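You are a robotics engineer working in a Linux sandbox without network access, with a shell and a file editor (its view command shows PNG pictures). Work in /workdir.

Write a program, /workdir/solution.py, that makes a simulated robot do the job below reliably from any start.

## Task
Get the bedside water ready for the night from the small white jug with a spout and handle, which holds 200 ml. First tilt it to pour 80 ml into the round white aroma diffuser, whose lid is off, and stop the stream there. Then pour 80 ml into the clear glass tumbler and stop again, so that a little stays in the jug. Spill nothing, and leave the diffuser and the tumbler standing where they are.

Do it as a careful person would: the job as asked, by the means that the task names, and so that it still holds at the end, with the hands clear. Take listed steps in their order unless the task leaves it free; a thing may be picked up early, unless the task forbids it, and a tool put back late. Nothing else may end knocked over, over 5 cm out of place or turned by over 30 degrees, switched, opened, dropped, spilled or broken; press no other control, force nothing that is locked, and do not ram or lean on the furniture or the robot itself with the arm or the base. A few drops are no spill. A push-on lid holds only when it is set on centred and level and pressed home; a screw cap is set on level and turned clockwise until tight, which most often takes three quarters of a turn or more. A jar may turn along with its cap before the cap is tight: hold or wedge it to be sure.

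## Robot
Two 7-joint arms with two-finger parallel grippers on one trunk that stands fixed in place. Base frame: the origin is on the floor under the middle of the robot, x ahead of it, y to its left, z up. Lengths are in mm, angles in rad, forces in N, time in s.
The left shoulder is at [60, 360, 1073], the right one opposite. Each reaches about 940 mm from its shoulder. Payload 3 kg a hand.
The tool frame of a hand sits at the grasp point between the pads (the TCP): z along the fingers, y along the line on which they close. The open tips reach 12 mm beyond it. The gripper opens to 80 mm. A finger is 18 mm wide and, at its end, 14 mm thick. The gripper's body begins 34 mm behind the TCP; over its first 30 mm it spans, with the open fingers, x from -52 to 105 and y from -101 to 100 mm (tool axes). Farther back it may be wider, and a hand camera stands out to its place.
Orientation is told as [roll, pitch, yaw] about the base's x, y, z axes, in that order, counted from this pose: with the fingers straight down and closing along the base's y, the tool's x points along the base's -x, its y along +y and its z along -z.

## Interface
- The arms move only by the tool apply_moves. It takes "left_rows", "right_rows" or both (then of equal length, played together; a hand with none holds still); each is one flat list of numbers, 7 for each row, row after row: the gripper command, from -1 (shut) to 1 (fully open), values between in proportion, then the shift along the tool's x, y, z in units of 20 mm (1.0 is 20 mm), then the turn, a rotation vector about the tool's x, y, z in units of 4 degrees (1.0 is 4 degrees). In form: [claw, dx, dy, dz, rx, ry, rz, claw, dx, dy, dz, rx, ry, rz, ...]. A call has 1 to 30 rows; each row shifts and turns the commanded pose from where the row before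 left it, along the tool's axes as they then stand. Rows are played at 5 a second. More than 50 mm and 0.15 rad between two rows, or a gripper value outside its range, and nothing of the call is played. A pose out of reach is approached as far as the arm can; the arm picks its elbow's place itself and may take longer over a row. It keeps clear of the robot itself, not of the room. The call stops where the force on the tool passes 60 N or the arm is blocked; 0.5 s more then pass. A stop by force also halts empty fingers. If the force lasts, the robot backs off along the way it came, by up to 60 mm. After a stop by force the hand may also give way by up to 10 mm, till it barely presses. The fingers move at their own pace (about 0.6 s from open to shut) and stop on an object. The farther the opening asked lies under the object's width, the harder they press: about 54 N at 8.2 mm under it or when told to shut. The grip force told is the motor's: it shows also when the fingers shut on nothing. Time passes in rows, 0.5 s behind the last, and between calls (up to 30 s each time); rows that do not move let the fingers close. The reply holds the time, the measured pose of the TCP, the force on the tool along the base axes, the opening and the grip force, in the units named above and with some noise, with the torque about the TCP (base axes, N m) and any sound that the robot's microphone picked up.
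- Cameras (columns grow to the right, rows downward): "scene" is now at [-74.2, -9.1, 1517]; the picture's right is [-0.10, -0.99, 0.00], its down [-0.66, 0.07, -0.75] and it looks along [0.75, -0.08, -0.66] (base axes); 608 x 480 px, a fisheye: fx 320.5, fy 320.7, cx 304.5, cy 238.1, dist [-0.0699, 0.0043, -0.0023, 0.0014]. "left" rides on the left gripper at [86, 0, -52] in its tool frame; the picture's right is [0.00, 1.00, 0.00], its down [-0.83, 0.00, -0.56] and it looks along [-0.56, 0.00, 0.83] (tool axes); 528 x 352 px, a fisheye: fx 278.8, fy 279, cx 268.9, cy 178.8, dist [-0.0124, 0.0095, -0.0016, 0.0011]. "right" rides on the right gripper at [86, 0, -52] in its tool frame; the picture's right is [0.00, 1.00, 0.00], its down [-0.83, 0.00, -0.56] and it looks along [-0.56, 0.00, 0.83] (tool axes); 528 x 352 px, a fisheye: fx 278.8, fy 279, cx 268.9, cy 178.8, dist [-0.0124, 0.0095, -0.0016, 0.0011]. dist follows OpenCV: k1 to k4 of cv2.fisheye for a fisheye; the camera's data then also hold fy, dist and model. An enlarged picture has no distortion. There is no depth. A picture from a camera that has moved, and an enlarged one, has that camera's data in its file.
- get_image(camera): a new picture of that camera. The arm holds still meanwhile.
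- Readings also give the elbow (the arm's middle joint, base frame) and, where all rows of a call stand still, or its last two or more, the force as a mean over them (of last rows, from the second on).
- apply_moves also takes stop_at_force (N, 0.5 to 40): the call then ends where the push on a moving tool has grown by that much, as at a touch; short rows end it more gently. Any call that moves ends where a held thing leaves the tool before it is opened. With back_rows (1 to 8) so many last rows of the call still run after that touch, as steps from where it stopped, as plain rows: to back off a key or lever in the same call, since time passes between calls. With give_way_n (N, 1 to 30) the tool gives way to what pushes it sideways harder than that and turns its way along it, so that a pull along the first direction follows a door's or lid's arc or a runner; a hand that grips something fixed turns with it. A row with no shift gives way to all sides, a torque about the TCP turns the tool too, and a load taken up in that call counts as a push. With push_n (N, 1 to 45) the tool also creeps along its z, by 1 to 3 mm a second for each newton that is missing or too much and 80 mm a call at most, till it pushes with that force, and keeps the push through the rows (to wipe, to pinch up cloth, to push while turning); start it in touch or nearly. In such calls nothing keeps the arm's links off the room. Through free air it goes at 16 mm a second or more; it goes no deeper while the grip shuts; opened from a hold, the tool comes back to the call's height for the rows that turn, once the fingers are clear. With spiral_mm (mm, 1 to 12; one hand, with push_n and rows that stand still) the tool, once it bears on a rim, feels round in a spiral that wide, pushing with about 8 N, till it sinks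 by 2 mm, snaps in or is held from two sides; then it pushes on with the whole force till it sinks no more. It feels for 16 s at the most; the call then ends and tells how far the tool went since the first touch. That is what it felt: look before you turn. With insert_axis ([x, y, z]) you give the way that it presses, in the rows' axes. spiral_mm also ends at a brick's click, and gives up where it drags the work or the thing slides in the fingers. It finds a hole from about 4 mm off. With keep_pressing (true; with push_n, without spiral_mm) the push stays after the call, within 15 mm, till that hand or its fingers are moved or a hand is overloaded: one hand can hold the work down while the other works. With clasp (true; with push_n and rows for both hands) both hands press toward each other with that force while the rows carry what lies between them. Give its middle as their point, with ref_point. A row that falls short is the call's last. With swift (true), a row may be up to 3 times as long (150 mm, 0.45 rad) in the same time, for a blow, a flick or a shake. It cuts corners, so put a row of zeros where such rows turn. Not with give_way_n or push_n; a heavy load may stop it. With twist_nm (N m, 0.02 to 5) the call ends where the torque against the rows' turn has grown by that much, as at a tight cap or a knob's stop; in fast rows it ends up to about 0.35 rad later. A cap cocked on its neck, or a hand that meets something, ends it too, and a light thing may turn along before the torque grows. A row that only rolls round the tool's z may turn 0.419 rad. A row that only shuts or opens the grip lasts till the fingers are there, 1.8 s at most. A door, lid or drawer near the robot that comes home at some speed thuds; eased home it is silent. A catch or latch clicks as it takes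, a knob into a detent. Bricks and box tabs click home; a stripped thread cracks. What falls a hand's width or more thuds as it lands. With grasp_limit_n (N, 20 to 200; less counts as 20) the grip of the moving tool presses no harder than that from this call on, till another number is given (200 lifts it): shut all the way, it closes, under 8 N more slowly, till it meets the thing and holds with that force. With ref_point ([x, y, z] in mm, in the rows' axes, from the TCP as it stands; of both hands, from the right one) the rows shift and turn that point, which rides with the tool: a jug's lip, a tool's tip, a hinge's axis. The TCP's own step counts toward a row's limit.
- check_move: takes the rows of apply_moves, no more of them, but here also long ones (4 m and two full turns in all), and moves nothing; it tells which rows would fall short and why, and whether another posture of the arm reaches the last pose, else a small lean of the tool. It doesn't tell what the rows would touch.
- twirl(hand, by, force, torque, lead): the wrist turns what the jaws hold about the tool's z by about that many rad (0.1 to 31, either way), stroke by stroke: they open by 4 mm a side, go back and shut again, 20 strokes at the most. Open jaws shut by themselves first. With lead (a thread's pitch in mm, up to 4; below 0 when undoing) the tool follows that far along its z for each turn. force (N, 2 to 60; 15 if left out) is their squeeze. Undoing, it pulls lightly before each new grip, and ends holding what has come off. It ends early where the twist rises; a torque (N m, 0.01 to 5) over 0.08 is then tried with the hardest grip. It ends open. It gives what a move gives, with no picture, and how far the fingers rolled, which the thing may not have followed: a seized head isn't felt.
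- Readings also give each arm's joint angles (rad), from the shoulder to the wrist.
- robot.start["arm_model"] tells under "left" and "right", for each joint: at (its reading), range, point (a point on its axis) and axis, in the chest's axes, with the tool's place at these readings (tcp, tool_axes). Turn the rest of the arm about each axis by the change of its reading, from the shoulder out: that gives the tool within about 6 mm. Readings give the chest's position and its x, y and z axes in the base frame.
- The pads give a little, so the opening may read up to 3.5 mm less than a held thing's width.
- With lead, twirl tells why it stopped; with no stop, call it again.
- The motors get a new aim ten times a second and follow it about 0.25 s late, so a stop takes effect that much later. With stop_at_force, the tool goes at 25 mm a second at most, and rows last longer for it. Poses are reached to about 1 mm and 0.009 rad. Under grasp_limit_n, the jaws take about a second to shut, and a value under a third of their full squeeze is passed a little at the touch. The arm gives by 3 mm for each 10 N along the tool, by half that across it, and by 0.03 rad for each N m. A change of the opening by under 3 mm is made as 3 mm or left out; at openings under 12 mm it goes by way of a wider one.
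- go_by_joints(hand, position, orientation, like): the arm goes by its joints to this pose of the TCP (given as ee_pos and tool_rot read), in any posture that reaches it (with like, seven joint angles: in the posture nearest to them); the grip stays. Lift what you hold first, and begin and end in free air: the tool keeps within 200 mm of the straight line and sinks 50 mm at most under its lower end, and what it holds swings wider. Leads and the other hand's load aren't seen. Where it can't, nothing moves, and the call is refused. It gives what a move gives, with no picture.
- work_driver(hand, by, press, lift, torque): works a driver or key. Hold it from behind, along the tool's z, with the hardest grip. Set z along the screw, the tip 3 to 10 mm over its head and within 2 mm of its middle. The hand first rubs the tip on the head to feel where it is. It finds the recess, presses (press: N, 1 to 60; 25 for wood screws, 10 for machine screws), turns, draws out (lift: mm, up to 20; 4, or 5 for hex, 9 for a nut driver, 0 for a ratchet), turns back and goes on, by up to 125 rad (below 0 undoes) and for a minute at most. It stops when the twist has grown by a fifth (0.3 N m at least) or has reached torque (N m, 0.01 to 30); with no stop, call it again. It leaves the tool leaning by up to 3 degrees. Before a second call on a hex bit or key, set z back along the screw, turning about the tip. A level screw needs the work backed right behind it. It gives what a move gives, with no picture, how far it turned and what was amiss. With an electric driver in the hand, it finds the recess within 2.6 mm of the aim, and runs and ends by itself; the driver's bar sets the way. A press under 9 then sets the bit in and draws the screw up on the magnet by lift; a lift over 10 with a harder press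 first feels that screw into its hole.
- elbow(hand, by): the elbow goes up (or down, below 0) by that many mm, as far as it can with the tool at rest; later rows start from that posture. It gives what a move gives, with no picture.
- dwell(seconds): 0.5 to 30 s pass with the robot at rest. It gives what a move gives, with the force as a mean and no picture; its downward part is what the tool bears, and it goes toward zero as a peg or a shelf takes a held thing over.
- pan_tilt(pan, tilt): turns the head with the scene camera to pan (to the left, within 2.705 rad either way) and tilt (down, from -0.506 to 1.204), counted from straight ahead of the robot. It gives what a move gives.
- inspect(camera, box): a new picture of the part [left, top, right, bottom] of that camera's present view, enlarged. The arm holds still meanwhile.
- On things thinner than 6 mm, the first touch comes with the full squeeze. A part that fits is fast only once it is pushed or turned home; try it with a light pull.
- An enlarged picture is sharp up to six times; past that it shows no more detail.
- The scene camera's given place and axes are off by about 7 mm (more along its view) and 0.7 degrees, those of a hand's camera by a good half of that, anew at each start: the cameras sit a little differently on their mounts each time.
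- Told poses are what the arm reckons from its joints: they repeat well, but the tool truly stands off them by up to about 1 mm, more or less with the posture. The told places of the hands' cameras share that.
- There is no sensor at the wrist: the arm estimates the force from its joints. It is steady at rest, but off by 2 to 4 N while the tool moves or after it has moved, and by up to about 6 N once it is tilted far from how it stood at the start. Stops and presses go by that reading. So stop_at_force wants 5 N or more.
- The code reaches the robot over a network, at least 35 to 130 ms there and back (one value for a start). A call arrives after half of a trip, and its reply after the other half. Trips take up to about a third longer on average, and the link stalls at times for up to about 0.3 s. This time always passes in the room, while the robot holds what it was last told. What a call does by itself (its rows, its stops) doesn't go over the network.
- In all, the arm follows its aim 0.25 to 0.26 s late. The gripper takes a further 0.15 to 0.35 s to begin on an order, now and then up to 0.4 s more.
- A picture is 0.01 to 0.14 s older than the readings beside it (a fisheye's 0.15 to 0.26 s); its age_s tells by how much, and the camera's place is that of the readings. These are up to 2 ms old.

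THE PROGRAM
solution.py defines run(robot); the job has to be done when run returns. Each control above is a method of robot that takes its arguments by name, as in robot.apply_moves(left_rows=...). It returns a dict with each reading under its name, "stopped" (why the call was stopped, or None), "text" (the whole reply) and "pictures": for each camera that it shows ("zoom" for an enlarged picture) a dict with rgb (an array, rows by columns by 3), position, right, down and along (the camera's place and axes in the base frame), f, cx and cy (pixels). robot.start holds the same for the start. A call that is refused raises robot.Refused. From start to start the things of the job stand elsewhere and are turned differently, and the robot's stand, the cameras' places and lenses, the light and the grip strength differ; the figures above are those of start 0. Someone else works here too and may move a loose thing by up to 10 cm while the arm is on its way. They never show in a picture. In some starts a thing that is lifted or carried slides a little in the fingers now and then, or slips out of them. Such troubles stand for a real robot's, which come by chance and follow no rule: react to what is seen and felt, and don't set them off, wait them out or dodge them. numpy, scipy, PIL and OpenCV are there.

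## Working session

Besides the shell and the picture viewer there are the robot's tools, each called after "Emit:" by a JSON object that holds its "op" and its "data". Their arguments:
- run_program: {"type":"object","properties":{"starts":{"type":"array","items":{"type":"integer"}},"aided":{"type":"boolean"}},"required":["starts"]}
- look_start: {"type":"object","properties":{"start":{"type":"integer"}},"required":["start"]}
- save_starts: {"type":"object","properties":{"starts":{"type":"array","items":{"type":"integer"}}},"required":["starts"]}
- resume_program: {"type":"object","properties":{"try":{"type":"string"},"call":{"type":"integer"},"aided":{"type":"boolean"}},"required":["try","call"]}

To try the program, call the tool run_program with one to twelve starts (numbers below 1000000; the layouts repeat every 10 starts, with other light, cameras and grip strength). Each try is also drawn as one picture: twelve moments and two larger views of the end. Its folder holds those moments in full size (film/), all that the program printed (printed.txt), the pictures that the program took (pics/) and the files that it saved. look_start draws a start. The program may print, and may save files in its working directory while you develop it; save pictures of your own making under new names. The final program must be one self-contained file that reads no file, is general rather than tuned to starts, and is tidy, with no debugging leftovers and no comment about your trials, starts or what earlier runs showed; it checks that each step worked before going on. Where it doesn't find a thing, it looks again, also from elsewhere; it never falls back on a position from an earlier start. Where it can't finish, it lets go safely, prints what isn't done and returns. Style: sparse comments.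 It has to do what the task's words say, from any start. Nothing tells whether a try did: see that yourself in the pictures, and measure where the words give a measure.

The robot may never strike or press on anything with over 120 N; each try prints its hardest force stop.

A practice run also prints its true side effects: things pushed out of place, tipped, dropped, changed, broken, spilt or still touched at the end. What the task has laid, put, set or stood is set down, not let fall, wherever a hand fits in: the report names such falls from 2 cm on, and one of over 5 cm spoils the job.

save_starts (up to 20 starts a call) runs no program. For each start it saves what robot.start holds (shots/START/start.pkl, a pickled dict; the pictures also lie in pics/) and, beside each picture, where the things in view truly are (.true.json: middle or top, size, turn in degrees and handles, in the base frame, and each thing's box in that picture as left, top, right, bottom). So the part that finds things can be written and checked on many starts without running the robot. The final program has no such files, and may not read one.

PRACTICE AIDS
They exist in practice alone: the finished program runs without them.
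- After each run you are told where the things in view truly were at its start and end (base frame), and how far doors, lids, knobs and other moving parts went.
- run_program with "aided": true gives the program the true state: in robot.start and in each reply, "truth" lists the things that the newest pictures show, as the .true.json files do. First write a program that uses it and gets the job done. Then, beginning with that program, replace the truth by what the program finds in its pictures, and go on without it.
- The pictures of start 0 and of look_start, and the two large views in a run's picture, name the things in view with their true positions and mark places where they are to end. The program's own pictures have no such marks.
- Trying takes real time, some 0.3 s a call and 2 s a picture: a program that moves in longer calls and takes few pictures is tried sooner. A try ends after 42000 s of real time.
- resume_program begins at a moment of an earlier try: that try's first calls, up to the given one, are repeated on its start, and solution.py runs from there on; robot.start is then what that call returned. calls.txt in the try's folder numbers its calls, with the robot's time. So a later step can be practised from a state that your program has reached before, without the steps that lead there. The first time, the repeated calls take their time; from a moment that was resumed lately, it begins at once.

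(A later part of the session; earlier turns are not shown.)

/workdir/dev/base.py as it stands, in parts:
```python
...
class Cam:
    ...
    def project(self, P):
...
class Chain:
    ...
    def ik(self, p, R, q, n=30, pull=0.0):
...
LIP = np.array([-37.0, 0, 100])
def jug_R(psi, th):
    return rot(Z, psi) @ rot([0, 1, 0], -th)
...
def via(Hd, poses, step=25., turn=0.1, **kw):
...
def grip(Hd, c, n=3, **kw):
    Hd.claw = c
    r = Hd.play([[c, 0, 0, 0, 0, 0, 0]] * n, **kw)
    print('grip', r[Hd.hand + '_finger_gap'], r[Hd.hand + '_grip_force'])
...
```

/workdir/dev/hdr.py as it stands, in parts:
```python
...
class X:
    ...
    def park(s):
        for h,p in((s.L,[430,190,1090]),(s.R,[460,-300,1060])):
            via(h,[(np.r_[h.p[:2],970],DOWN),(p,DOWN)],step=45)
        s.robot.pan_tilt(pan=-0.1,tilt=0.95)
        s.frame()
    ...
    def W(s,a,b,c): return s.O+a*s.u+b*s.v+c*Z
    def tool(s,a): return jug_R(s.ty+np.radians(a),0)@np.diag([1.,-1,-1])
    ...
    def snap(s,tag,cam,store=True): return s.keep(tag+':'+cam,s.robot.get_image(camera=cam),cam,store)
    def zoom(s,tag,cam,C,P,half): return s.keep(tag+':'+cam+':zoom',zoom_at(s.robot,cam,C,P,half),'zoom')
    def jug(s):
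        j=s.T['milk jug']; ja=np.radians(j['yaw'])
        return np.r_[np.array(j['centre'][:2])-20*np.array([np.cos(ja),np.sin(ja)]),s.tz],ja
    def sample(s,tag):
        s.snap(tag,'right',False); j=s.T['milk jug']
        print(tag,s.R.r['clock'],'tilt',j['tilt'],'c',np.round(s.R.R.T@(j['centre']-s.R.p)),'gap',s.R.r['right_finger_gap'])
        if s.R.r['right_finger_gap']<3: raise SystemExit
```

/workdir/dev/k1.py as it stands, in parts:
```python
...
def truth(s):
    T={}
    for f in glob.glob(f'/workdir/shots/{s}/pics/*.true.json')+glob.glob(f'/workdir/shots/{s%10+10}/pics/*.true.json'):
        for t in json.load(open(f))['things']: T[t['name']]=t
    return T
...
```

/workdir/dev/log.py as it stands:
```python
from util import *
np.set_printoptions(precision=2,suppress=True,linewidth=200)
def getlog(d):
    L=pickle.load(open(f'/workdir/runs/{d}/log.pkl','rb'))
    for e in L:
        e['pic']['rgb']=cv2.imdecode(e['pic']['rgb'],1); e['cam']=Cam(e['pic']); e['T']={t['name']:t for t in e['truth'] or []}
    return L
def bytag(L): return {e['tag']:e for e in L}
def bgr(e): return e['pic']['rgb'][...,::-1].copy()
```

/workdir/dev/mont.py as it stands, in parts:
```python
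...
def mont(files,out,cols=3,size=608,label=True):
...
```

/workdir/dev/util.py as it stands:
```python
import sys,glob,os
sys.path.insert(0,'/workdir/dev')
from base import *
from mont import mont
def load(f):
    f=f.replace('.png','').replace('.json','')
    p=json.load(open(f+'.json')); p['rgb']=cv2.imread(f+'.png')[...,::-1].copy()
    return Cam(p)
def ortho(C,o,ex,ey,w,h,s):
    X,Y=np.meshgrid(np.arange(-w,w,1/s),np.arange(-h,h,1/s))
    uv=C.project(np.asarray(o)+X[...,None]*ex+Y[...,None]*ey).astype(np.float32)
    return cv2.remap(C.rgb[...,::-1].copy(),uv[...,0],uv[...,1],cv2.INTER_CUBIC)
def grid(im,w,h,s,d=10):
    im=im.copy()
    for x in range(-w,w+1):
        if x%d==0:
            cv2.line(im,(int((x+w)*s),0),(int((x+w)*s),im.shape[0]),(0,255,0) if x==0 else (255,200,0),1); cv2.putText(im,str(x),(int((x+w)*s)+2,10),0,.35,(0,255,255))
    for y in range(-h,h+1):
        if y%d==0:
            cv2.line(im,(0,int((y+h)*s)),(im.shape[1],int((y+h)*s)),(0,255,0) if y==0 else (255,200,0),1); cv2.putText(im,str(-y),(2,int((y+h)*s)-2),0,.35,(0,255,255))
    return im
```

View /tmp/m.png

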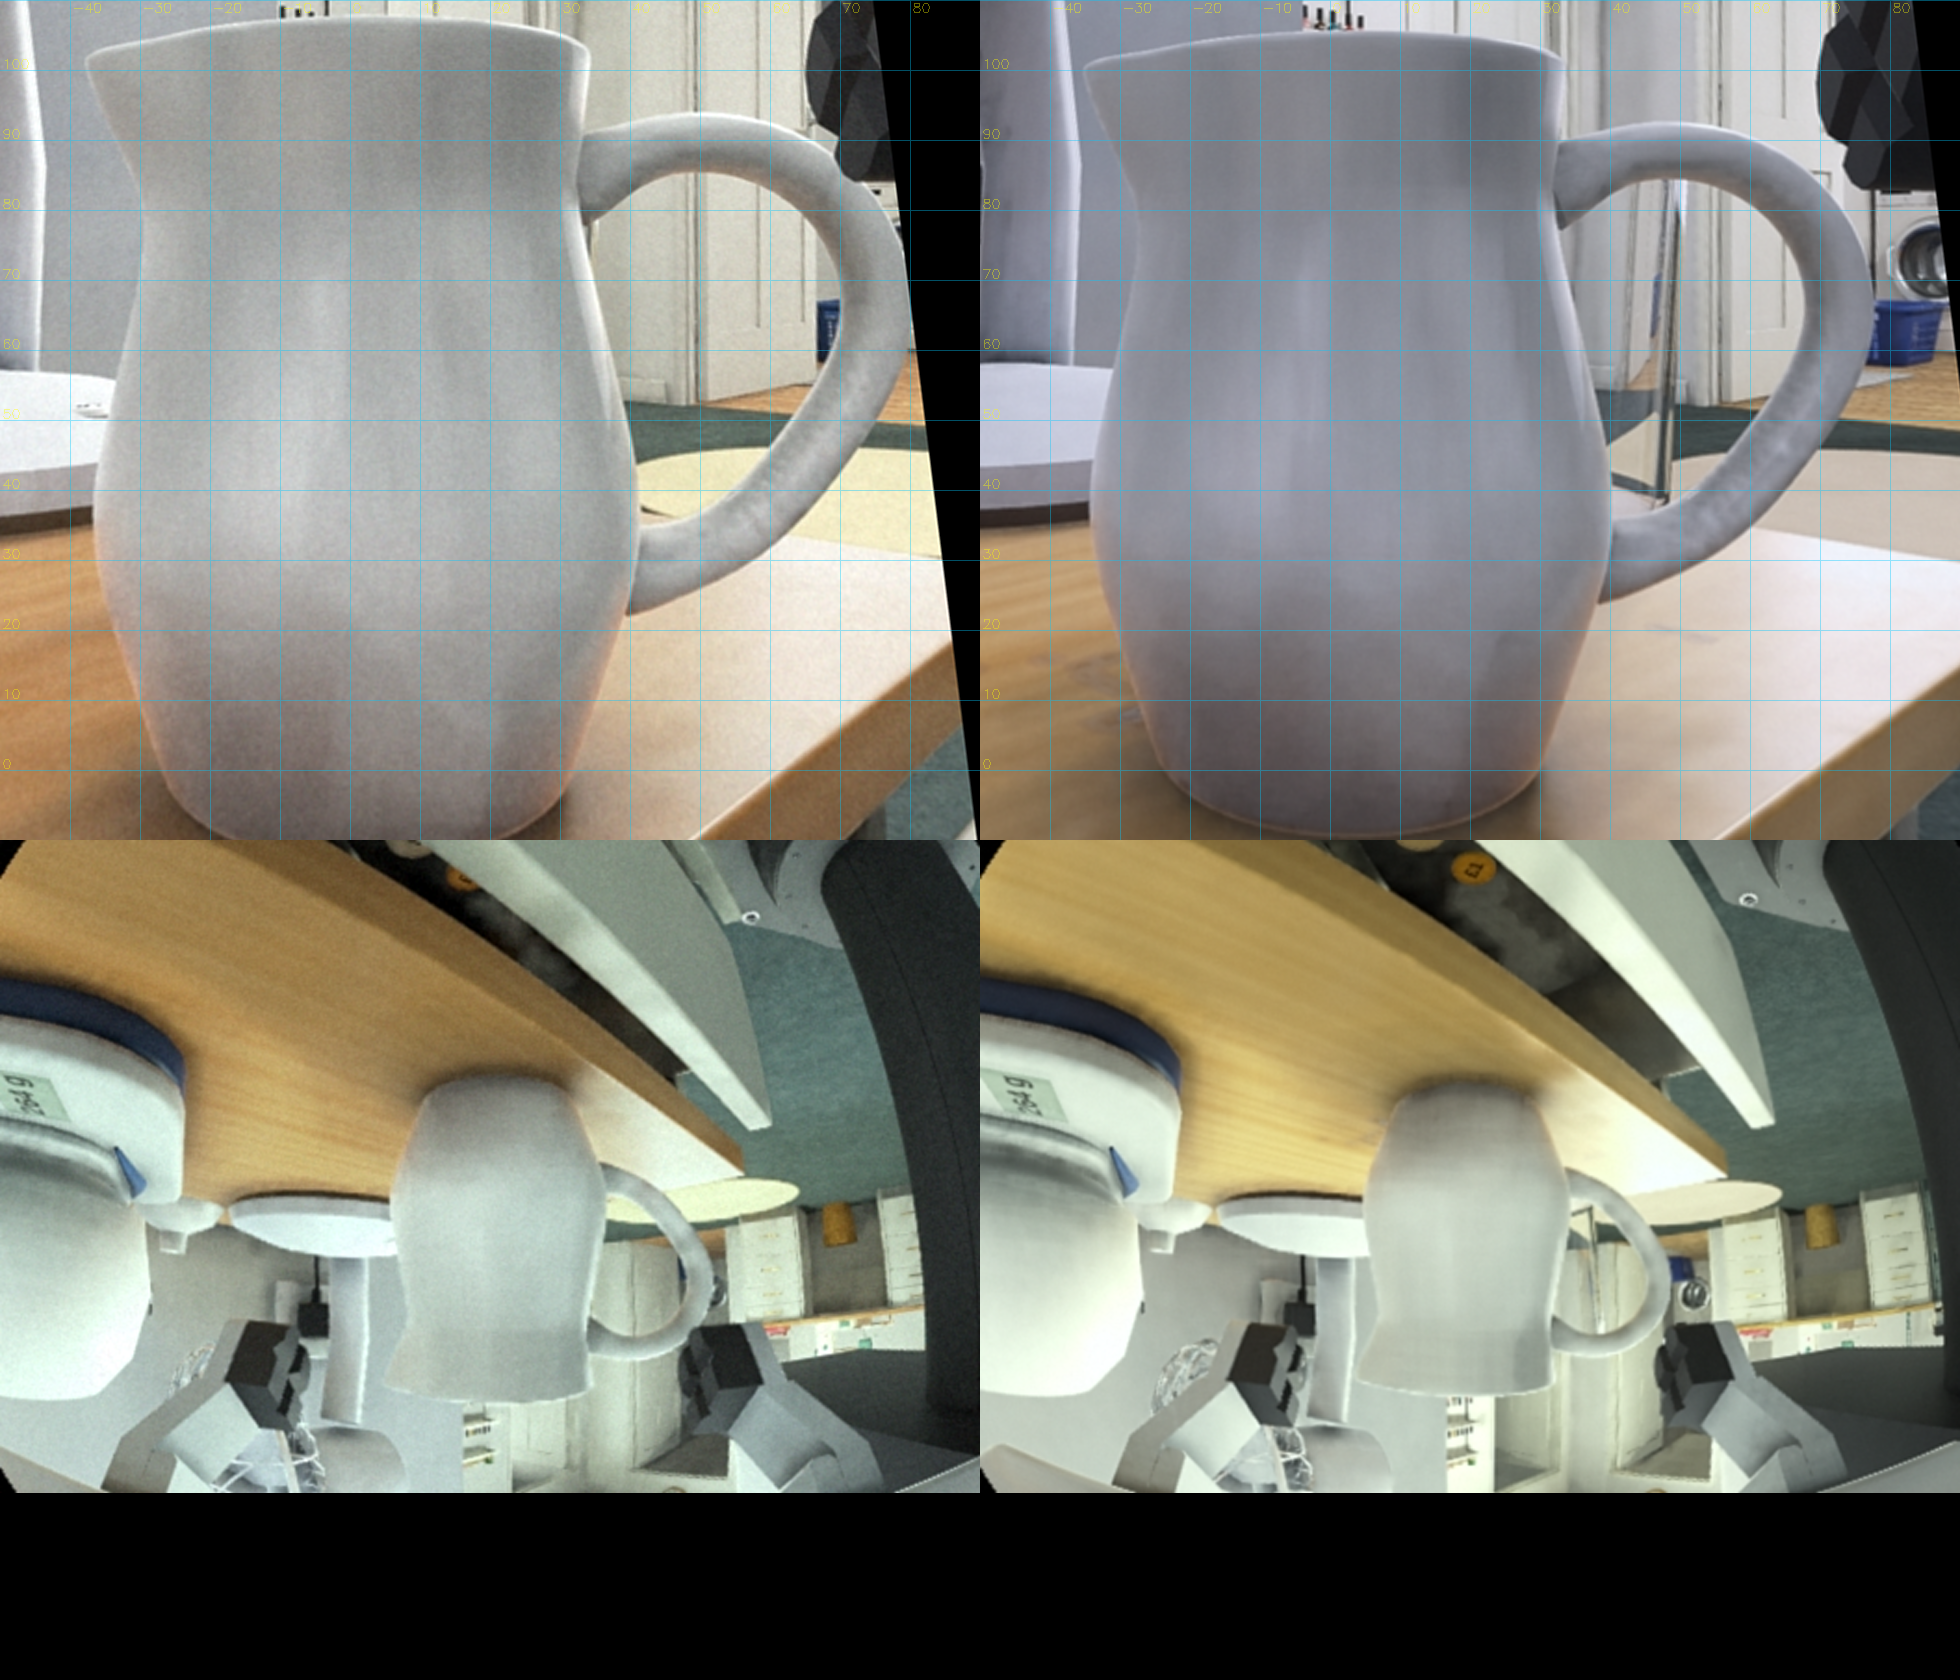

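```bash
cd /workdir/dev && cat > k5.py <<'E'
from log import *
from k1 import truth
HOOK=np.array([45.,0,87])
def hook_R():
    # jug frame: camera (tool x) toward the handle side, tool z along the jug's -y .. chosen so that pour dir = beta-90
    x=np.array([1.,0,0]); z=np.array([0,-1.,0]); return np.stack([x,np.cross(z,x),z],1)
def branches(ch,p,R,n=40,seed=0):
    rng=np.random.default_rng(seed); out=[]
    for _ in range(n):
        q=ch.range[:,0]+(ch.range[:,1]-ch.range[:,0])*rng.random(7); q[:4]=[rng.uniform(-1,1),rng.uniform(0.3,1.4),rng.uniform(-1,1),2]
        q,e=ch.ik(p,R,q,40)
        if e<1: out.append(q)
    return out
if __name__=='__main__':
  for s in range(10):
    T=truth(s); st=pickle.load(open(f'/workdir/shots/{s}/start.pkl','rb')); ch=Chain(st,'right')
    ty=np.radians(T['aroma diffuser']['yaw']+180); tz=T['tumbler']['foot_top_z'][0]
    u=np.array([np.cos(ty),np.sin(ty),0]); v=np.cross(Z,u); O=np.r_[T['aroma diffuser']['centre'][:2],tz]+97*u+229*v
    gR=hook_R(); stage=O-250*u-100*v
    def pose(o,b,th=0):
        Rj=jug_R(ty+np.radians(b+90),np.radians(th)); return o+Rj@HOOK,Rj@gR
    p,R=pose(stage,45)
    if s==0: print('tool z',R[:,2],'x',R[:,0])
    B=branches(ch,p,R,16)
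    B.sort(key=lambda q:abs(q[2]))
    print(s,'pick',p,len(B),B[0])
    for name,bs in(('aroma diffuser',[45,60,70,80]),('tumbler',[70,90,110])):
      for b in bs:
        m=np.r_[T[name]['centre'][:2],T[name]['foot_top_z'][1]]; psi=ty+np.radians(b+90); q=B[0]; es=[]; mg=9
        for th,h in((0,110),(30,55),(60,20),(75 if name!='tumbler' else 95,14)):
            Rj=jug_R(psi,np.radians(th)); lip=m+14*np.array([np.cos(psi),np.sin(psi),0])+[0,0,h]
            q,e=ch.ik(lip+Rj@(HOOK-LIP),Rj@gR,q,40,pull=.1); es.append(round(e)); mg=min(mg,np.minimum(q-ch.range[:,0],ch.range[:,1]-q).min())
        print('    ',name[:5],b,es,round(mg,2),q)
E
python3 k5.py
```

```text
tool z [0.09 1.   0.  ] x [-1.    0.09  0.  ]
0 pick [ 389.05 -208.6   587.  ] 13 [-0.05  1.34 -0.08  2.    1.57  1.65 -1.77]
     aroma 45 [0, 0, 0, 0] 0.65 [-0.1   1.08 -0.01  1.82  1.55  1.58 -0.02]
     aroma 60 [0, 0, 0, 0] 0.56 [-0.11  1.16 -0.02  1.61  1.3   1.69  0.09]
     aroma 70 [0, 0, 0, 0] 0.49 [-0.11  1.24 -0.02  1.44  1.15  1.79  0.15]
     aroma 80 [0, 0, 0, 0] 0.39 [-0.13  1.34  0.    1.22  1.    1.91  0.22]
     tumbl 70 [0, 0, 0, 0] 0.67 [ 0.24  1.04 -0.01  2.11  1.45  1.58  0.08]
     tumbl 90 [0, 0, 0, 0] 0.63 [ 0.29  1.09 -0.05  1.91  1.15  1.67  0.2 ]
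     tumbl 110 [0, 0, 0, 0] 0.55 [ 0.36  1.18 -0.07  1.67  0.89  1.81  0.28]
1 pick [374.93 -58.23 587.  ] 13 [ 0.3   1.34 -0.02  1.97  1.85  1.63 -1.72]
     aroma 45 [0, 0, 0, 0] 0.62 [0.22 1.1  0.01 1.76 1.77 1.51 0.01]
     aroma 60 [0, 0, 0, 0] 0.54 [ 0.2   1.19 -0.01  1.56  1.49  1.61  0.13]
     aroma 70 [0, 0, 0, 0] 0.46 [ 0.18  1.27 -0.01  1.39  1.33  1.71  0.21]
     aroma 80 [0, 0, 0, 0] 0.35 [0.16 1.37 0.   1.16 1.18 1.83 0.29]
     tumbl 70 [0, 0, 0, 0] 0.66 [0.59 1.05 0.02 2.08 1.71 1.55 0.1 ]
     tumbl 90 [0, 0, 0, 0] 0.62 [ 0.61  1.1  -0.02  1.88  1.38  1.62  0.24]
     tumbl 110 [0, 0, 0, 0] 0.53 [ 0.66  1.2  -0.05  1.62  1.09  1.76  0.35]
2 pick [369.01 -64.88 591.  ] 12 [ 0.29  1.32 -0.01  2.03  1.92  1.66 -1.77]
     aroma 45 [0, 0, 0, 0] 0.67 [ 0.18  1.06  0.01  1.86  1.82  1.5  -0.04]
     aroma 60 [0, 0, 0, 0] 0.6 [ 0.16  1.13 -0.01  1.68  1.54  1.59  0.07]
     aroma 70 [0, 0, 0, 0] 0.53 [ 0.15  1.19 -0.02  1.53  1.37  1.68  0.14]
     aroma 80 [0, 0, 0, 0] 0.45 [ 0.13  1.28 -0.01  1.34  1.21  1.78  0.22]
     tumbl 70 [0, 0, 0, 0] 0.67 [0.54 1.04 0.02 2.08 1.76 1.55 0.1 ]
     tumbl 90 [0, 0, 0, 0] 0.63 [ 0.56  1.09 -0.02  1.88  1.42  1.61  0.25]
     tumbl 110 [0, 0, 0, 0] 0.54 [ 0.6   1.19 -0.04  1.62  1.12  1.76  0.36]
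3 pick [409.01 -85.88 586.  ] 12 [ 0.23  1.34 -0.03  1.95  1.86  1.64 -1.7 ]
     aroma 45 [0, 0, 0, 0] 0.61 [0.14 1.12 0.01 1.72 1.77 1.5  0.03]
     aroma 60 [0, 0, 0, 0] 0.52 [ 0.11  1.21 -0.01  1.52  1.49  1.62  0.15]
     aroma 70 [0, 0, 0, 0] 0.44 [ 0.09  1.29 -0.01  1.34  1.33  1.71  0.23]
     aroma 80 [0, 0, 0, 0] 0.32 [0.07 1.41 0.01 1.1  1.18 1.84 0.32]
     tumbl 70 [0, 0, 0, 0] 0.63 [0.51 1.09 0.02 1.92 1.72 1.54 0.21]
     tumbl 90 [0, 0, 0, 0] 0.55 [ 0.52  1.17 -0.02  1.69  1.38  1.64  0.36]
     tumbl 110 [0, 0, 0, 0] 0.42 [ 0.53  1.31 -0.02  1.37  1.08  1.81  0.48]
4 pick [393.93 -83.23 588.  ] 13 [ 0.24  1.33 -0.03  1.95  1.78  1.63 -1.7 ]
     aroma 45 [0, 0, 0, 0] 0.61 [0.17 1.12 0.   1.71 1.72 1.52 0.04]
     aroma 60 [0, 0, 0, 0] 0.52 [ 0.15  1.21 -0.01  1.5   1.45  1.64  0.16]
     aroma 70 [0, 0, 0, 0] 0.43 [ 0.13  1.3  -0.01  1.31  1.29  1.74  0.24]
     aroma 80 [0, 0, 0, 0] 0.3 [0.11 1.42 0.01 1.06 1.14 1.87 0.34]
     tumbl 70 [0, 0, 0, 0] 0.66 [0.5  1.05 0.01 2.06 1.62 1.56 0.12]
     tumbl 90 [0, 0, 0, 0] 0.62 [ 0.53  1.11 -0.03  1.85  1.3   1.65  0.25]
     tumbl 110 [0, 0, 0, 0] 0.52 [ 0.58  1.21 -0.05  1.59  1.02  1.8   0.35]
5 pick [ 397.05 -153.6   579.  ] 13 [ 0.07  1.36 -0.05  1.97  1.71  1.65 -1.75]
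     aroma 45 [0, 0, 0, 0] 0.62 [ 0.    1.11  0.    1.78  1.66  1.55 -0.01]
     aroma 60 [0, 0, 0, 0] 0.53 [-0.01  1.19 -0.02  1.58  1.39  1.66  0.1 ]
     aroma 70 [0, 0, 0, 0] 0.46 [-0.03  1.27 -0.01  1.4   1.23  1.75  0.17]
     aroma 80 [0, 0, 0, 0] 0.35 [-0.04  1.37  0.01  1.18  1.08  1.87  0.25]
     tumbl 70 [0, 0, 0, 0] 0.62 [0.37 1.1  0.01 1.95 1.59 1.56 0.18]
     tumbl 90 [0, 0, 0, 0] 0.55 [ 0.4   1.17 -0.03  1.72  1.27  1.67  0.31]
     tumbl 110 [0, 0, 0, 0] 0.43 [ 0.42  1.29 -0.02  1.42  0.98  1.83  0.42]
6 pick [417.34 -78.7  590.  ] 13 [ 0.24  1.33 -0.03  1.91  1.82  1.63 -1.66]
     aroma 45 [0, 0, 0, 0] 0.59 [0.16 1.14 0.01 1.66 1.74 1.51 0.08]
     aroma 60 [0, 0, 0, 0] 0.49 [ 0.13  1.24 -0.01  1.44  1.47  1.63  0.2 ]
     aroma 70 [0, 0, 0, 0] 0.39 [ 0.11  1.33 -0.    1.23  1.31  1.74  0.29]
     aroma 80 [0, 0, 0, 0] 0.24 [0.09 1.48 0.02 0.94 1.17 1.88 0.4 ]
     tumbl 70 [0, 0, 0, 0] 0.63 [0.47 1.1  0.01 1.88 1.63 1.56 0.25]
     tumbl 90 [0, 0, 0, 0] 0.53 [ 0.49  1.19 -0.03  1.62  1.31  1.68  0.4 ]
     tumbl 110 [0, 0, 0, 0] 0.38 [ 0.49  1.34 -0.01  1.28  1.01  1.87  0.52]
7 pick [ 418.6  -176.97  579.  ] 13 [ 0.01  1.37 -0.06  1.88  1.57  1.63 -1.68]
     aroma 45 [0, 0, 0, 0] 0.56 [-0.01  1.16 -0.    1.64  1.56  1.58  0.07]
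     aroma 60 [0, 0, 0, 0] 0.46 [-0.03  1.27 -0.01  1.4   1.31  1.71  0.19]
     aroma 70 [0, 0, 0, 0] 0.35 [-0.05  1.38  0.01  1.18  1.16  1.83  0.27]
     aroma 80 [0, 0, 0, 0] 0.18 [-0.06  1.55  0.03  0.85  1.04  1.99  0.38]
     tumbl 70 [0, 0, 0, 0] 0.6 [ 0.34  1.12 -0.01  1.86  1.47  1.59  0.24]
     tumbl 90 [0, 0, 0, 0] 0.51 [ 0.37  1.22 -0.04  1.61  1.17  1.73  0.37]
     tumbl 110 [0, 0, 0, 0] 0.37 [ 0.38  1.36 -0.    1.27  0.89  1.91  0.47]
8 pick [412.49 -35.63 579.  ] 13 [ 0.33  1.38 -0.02  1.79  1.77  1.59 -1.59]
     aroma 45 [0, 0, 0, 0] 0.5 [0.28 1.23 0.   1.49 1.71 1.5  0.15]
     aroma 60 [0, 0, 0, 0] 0.37 [0.24 1.36 0.   1.22 1.45 1.65 0.29]
     aroma 70 [0, 0, 0, 0] 0.22 [0.22 1.5  0.01 0.94 1.3  1.78 0.41]
     aroma 80 [0, 0, 41, 126] 0.0 [0.15 1.73 0.26 0.31 0.98 1.96 0.67]
     tumbl 70 [0, 0, 0, 0] 0.57 [0.59 1.16 0.01 1.77 1.61 1.56 0.3 ]
     tumbl 90 [0, 0, 0, 0] 0.46 [ 0.6   1.27 -0.02  1.49  1.29  1.7   0.45]
     tumbl 110 [0, 0, 0, 0] 0.27 [0.6  1.46 0.01 1.08 1.   1.92 0.59]
9 pick [399.01 -91.21 588.  ] 13 [ 0.22  1.34 -0.04  1.9   1.69  1.62 -1.67]
     aroma 45 [0, 0, 0, 0] 0.58 [0.18 1.15 0.   1.65 1.66 1.54 0.08]
     aroma 60 [0, 0, 0, 0] 0.48 [ 0.15  1.25 -0.01  1.41  1.4   1.67  0.21]
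     aroma 70 [0, 0, 0, 0] 0.37 [0.13 1.35 0.   1.2  1.24 1.78 0.29]
     aroma 80 [0, 0, 0, 0] 0.21 [0.12 1.52 0.02 0.88 1.11 1.94 0.4 ]
     tumbl 70 [0, 0, 0, 0] 0.66 [ 0.47  1.06 -0.    2.02  1.52  1.58  0.15]
     tumbl 90 [0, 0, 0, 0] 0.6 [ 0.51  1.13 -0.04  1.79  1.21  1.68  0.28]
     tumbl 110 [0, 0, 0, 0] 0.49 [ 0.56  1.24 -0.05  1.52  0.94  1.85  0.37]
```

```bash
cd /workdir/dev && cat >> log.py <<'E'
def frame(L):
    T={}
    for e in L[::-1]: T.update(e['T'])
    ty=np.radians(T['aroma diffuser']['yaw']+180); tz=T['tumbler']['foot_top_z'][0]
    u=np.array([np.cos(ty),np.sin(ty),0]); v=np.cross(Z,u); O=np.r_[T['aroma diffuser']['centre'][:2],tz]+97*u+229*v
    return O,u,v,T
def gridded(C,o,ex,ey,x0,x1,y0,y1,s,d=20):
    X,Y=np.meshgrid(np.arange(x0,x1,1/s),np.arange(y1,y0,-1/s))
    uv=C.project(np.asarray(o)+X[...,None]*ex+Y[...,None]*ey).astype(np.float32)
    im=cv2.remap(C.rgb[...,::-1].copy(),uv[...,0],uv[...,1],cv2.INTER_CUBIC); g=im.copy()
    for x in range(int(np.ceil(x0/d)*d),x1,d):
        P=int(round((x-x0)*s)); cv2.line(g,(P,0),(P,g.shape[0]),(255,200,0),1); cv2.putText(g,str(x),(P+1,10),0,.33,(0,255,255))
    for y in range(int(np.ceil(y0/d)*d),y1,d):
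        P=int(round((y1-y)*s)); cv2.line(g,(0,P),(g.shape[1],P),(255,200,0),1); cv2.putText(g,str(y),(1,P-2),0,.33,(0,255,255))
    return cv2.addWeighted(im,.55,g,.45,0)
E
python3 - <<'E'
from log import *
ims=[]
for s,t in ((26,'A:right'),(26,'table:scene:zoom'),(28,'A:right'),(28,'table:scene:zoom')):
    L=getlog(f'011_start{s}'); O,u,v,T=frame(L); B=bytag(L)
    ims.append(gridded(B[t]['cam'],O,-v,u,-160,400,-380,220,1.6))
mont(ims,'/tmp/m.png',2,960)
E
```

```text
(no output)
```

View /tmp/m.png

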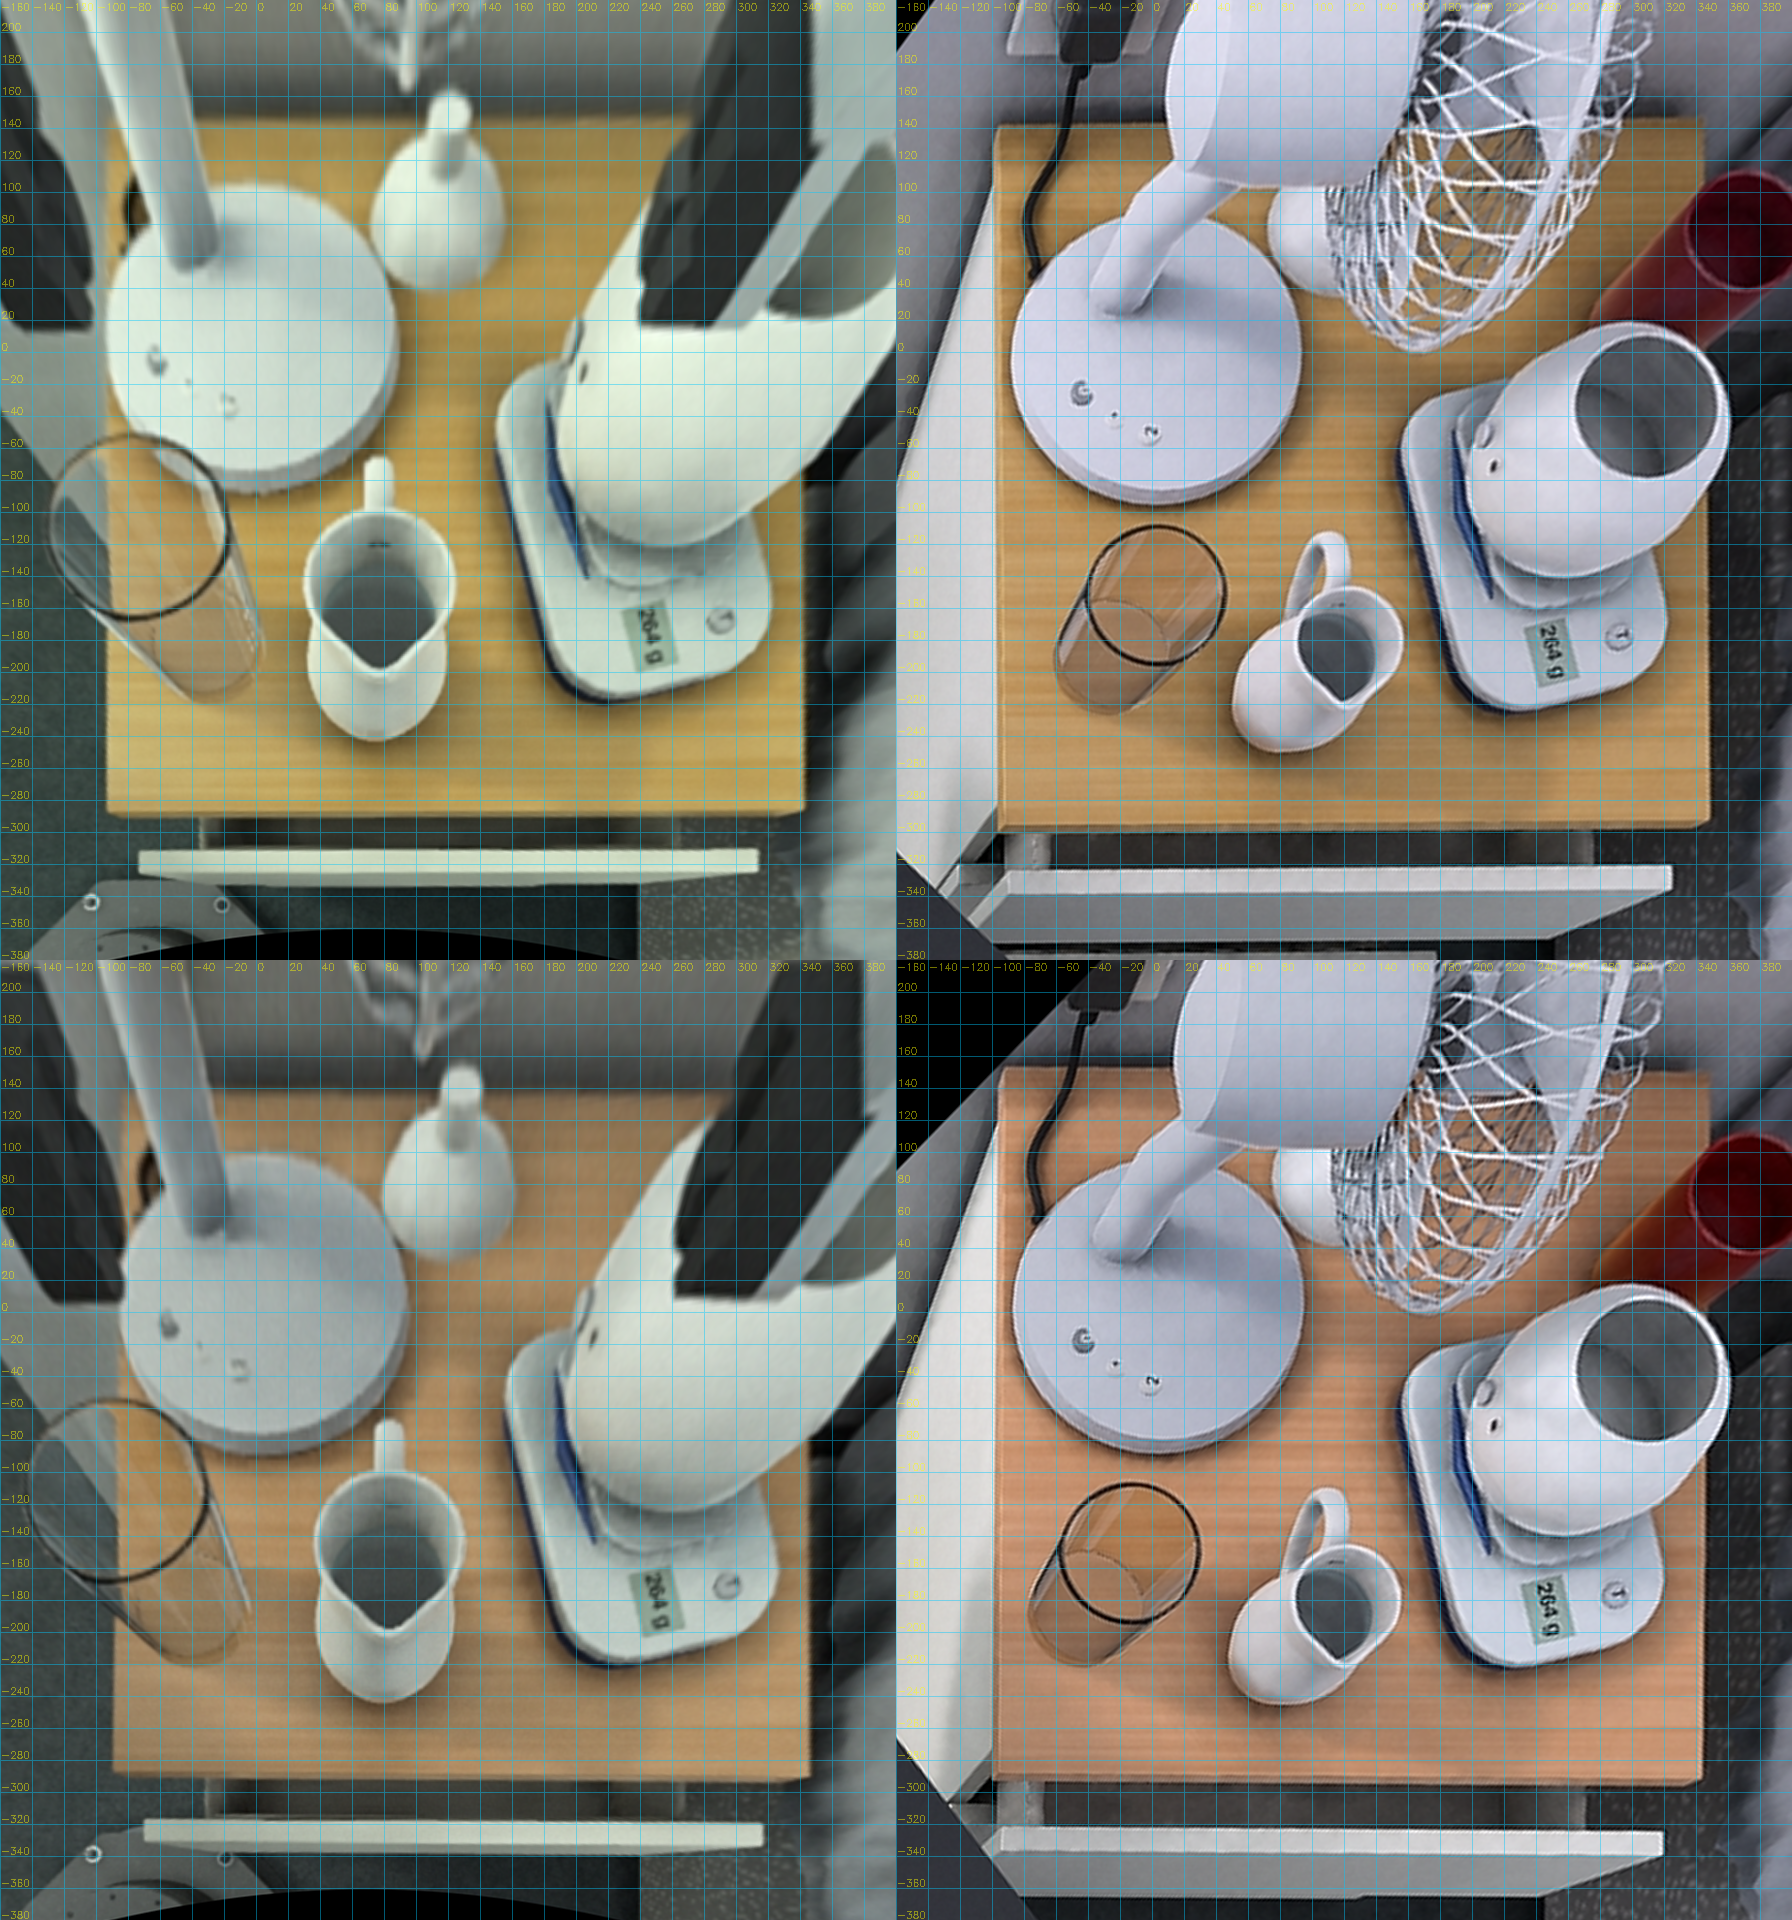

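```bash
cd /workdir && cat >> dev/base.py <<'E'

def hook(phi=-30., p=(68., 3., 52.)):
    f = np.radians(phi); x = np.array([-np.sin(f), 0, np.cos(f)]); z = np.array([0, -1.0, 0])
    return np.array(p), np.stack([x, np.cross(z, x), z], 1)
E
cat > dev/e8.py <<'E'
def neck_carry(x,a,ca,b,cb):
    Rh=x.R; tool=x.tool; u=x.u
    via(Rh,[(a+[0,0,86],tool(ca))],step=15)
    grip(Rh,-1,4); x.snap('neck','right')
    if (b-a)@u<0: via(Rh,[(a+[0,0,93],tool(ca)),(b+[0,0,93],tool(ca))]+[(b+[0,0,93],tool(k)) for k in np.linspace(ca,cb,4)[1:]],step=8,turn=.13)
    else: via(Rh,[(a+[0,0,93],tool(k)) for k in np.linspace(ca,cb,4)]+[(b+[0,0,93],tool(cb))],step=8,turn=.13)
    x.snap('neck2','right')
    via(Rh,[(b+[0,0,86],tool(cb))],step=4)
    grip(Rh,1,3)
    via(Rh,[(b+[0,0,125],tool(cb)),(b-30*u+[0,0,190],tool(cb))],step=30)
def to_hook(x):
    x.park(); Rh=x.R; W=x.W; tool=x.tool; u=x.u; HC=x.HC
    x.zoom('table','scene',HC,[520,-50,540],110)
    x.zoom('front','scene',HC,W(-190,-20,50),50)
    x.zoom('diff','scene',HC,W(-130,-230,70),50)
    via(Rh,[(W(-220,-250,400),tool(180)),(W(-200,-240,260),tool(180))],step=40)
    C=x.snap('B','right'); x.zoom('B','right',C,W(-160,-230,60),90)
    via(Rh,[(W(-260,-70,230),tool(180))],step=40)
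    C=x.snap('A','right'); ax,ja=x.jug(); x.zoom('A','right',C,ax+[0,0,70],70)
    for _ in range(3):
        ax,ja=x.jug(); ha=(np.degrees(ja-x.ty)+90)%360-90
        ca=ha+180 if ha<90 else ha
        via(Rh,[(ax-30*u+[0,0,175],tool(ca)),(ax+[0,0,125],tool(ca))],step=30)
        x.snap('D','right')
        if np.linalg.norm(x.jug()[0]-ax)<4: break
        print('MOVED',x.jug()[0]-ax)
    st=W(-245,-100,0); cb=ca+135-ha
    neck_carry(x,ax,ca,st,cb)
    x.snap('E','right')
    via(Rh,[(st-30*u+[0,0,230],tool(a)) for a in np.linspace(cb,135,4)[1:]],turn=.145)
    x.snap('E2','right')
    ax,ja=x.jug(); gp,gR=hook(); Rj=jug_R(ja,0); p=ax+Rj@gp; R=Rj@gR
    Rh.claw=-0.35
    via(Rh,[(p-R[:,2]*70+[0,0,150],R)],turn=.14)
    via(Rh,[(p-R[:,2]*70,R)])
    x.snap('F','right')
    via(Rh,[(p-R[:,2]*25,R)]); x.snap('F2','right')
    via(Rh,[(p,R)],step=8)
    x.snap('G0','right')
    grip(Rh,-1,4)
    return ax,ja,p,R
def main(x):
    ax,ja,p,R=to_hook(x); Rh=x.R; v=x.v
    def both(tag):
        x.snap(tag,'right'); x.zoom(tag,'scene',x.HC,Rh.p+[40,0,0],60); x.sample(tag)
    both('G1')
    via(Rh,[(p+[0,0,12],R)],step=6); both('G2')
    via(Rh,[(p+[0,0,150],R)],step=15); both('G3')
    for k in range(4):
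        via(Rh,[(p+[0,0,150]-90*v,R)],step=12); x.sample('a')
        via(Rh,[(p+[0,0,150],R)],step=12); x.sample('b')
    via(Rh,[(p+[0,0,30],R)],step=15); both('G4')
E
cat dev/base.py dev/hdr.py dev/e8.py > solution.py
```

```text
(no output)
```

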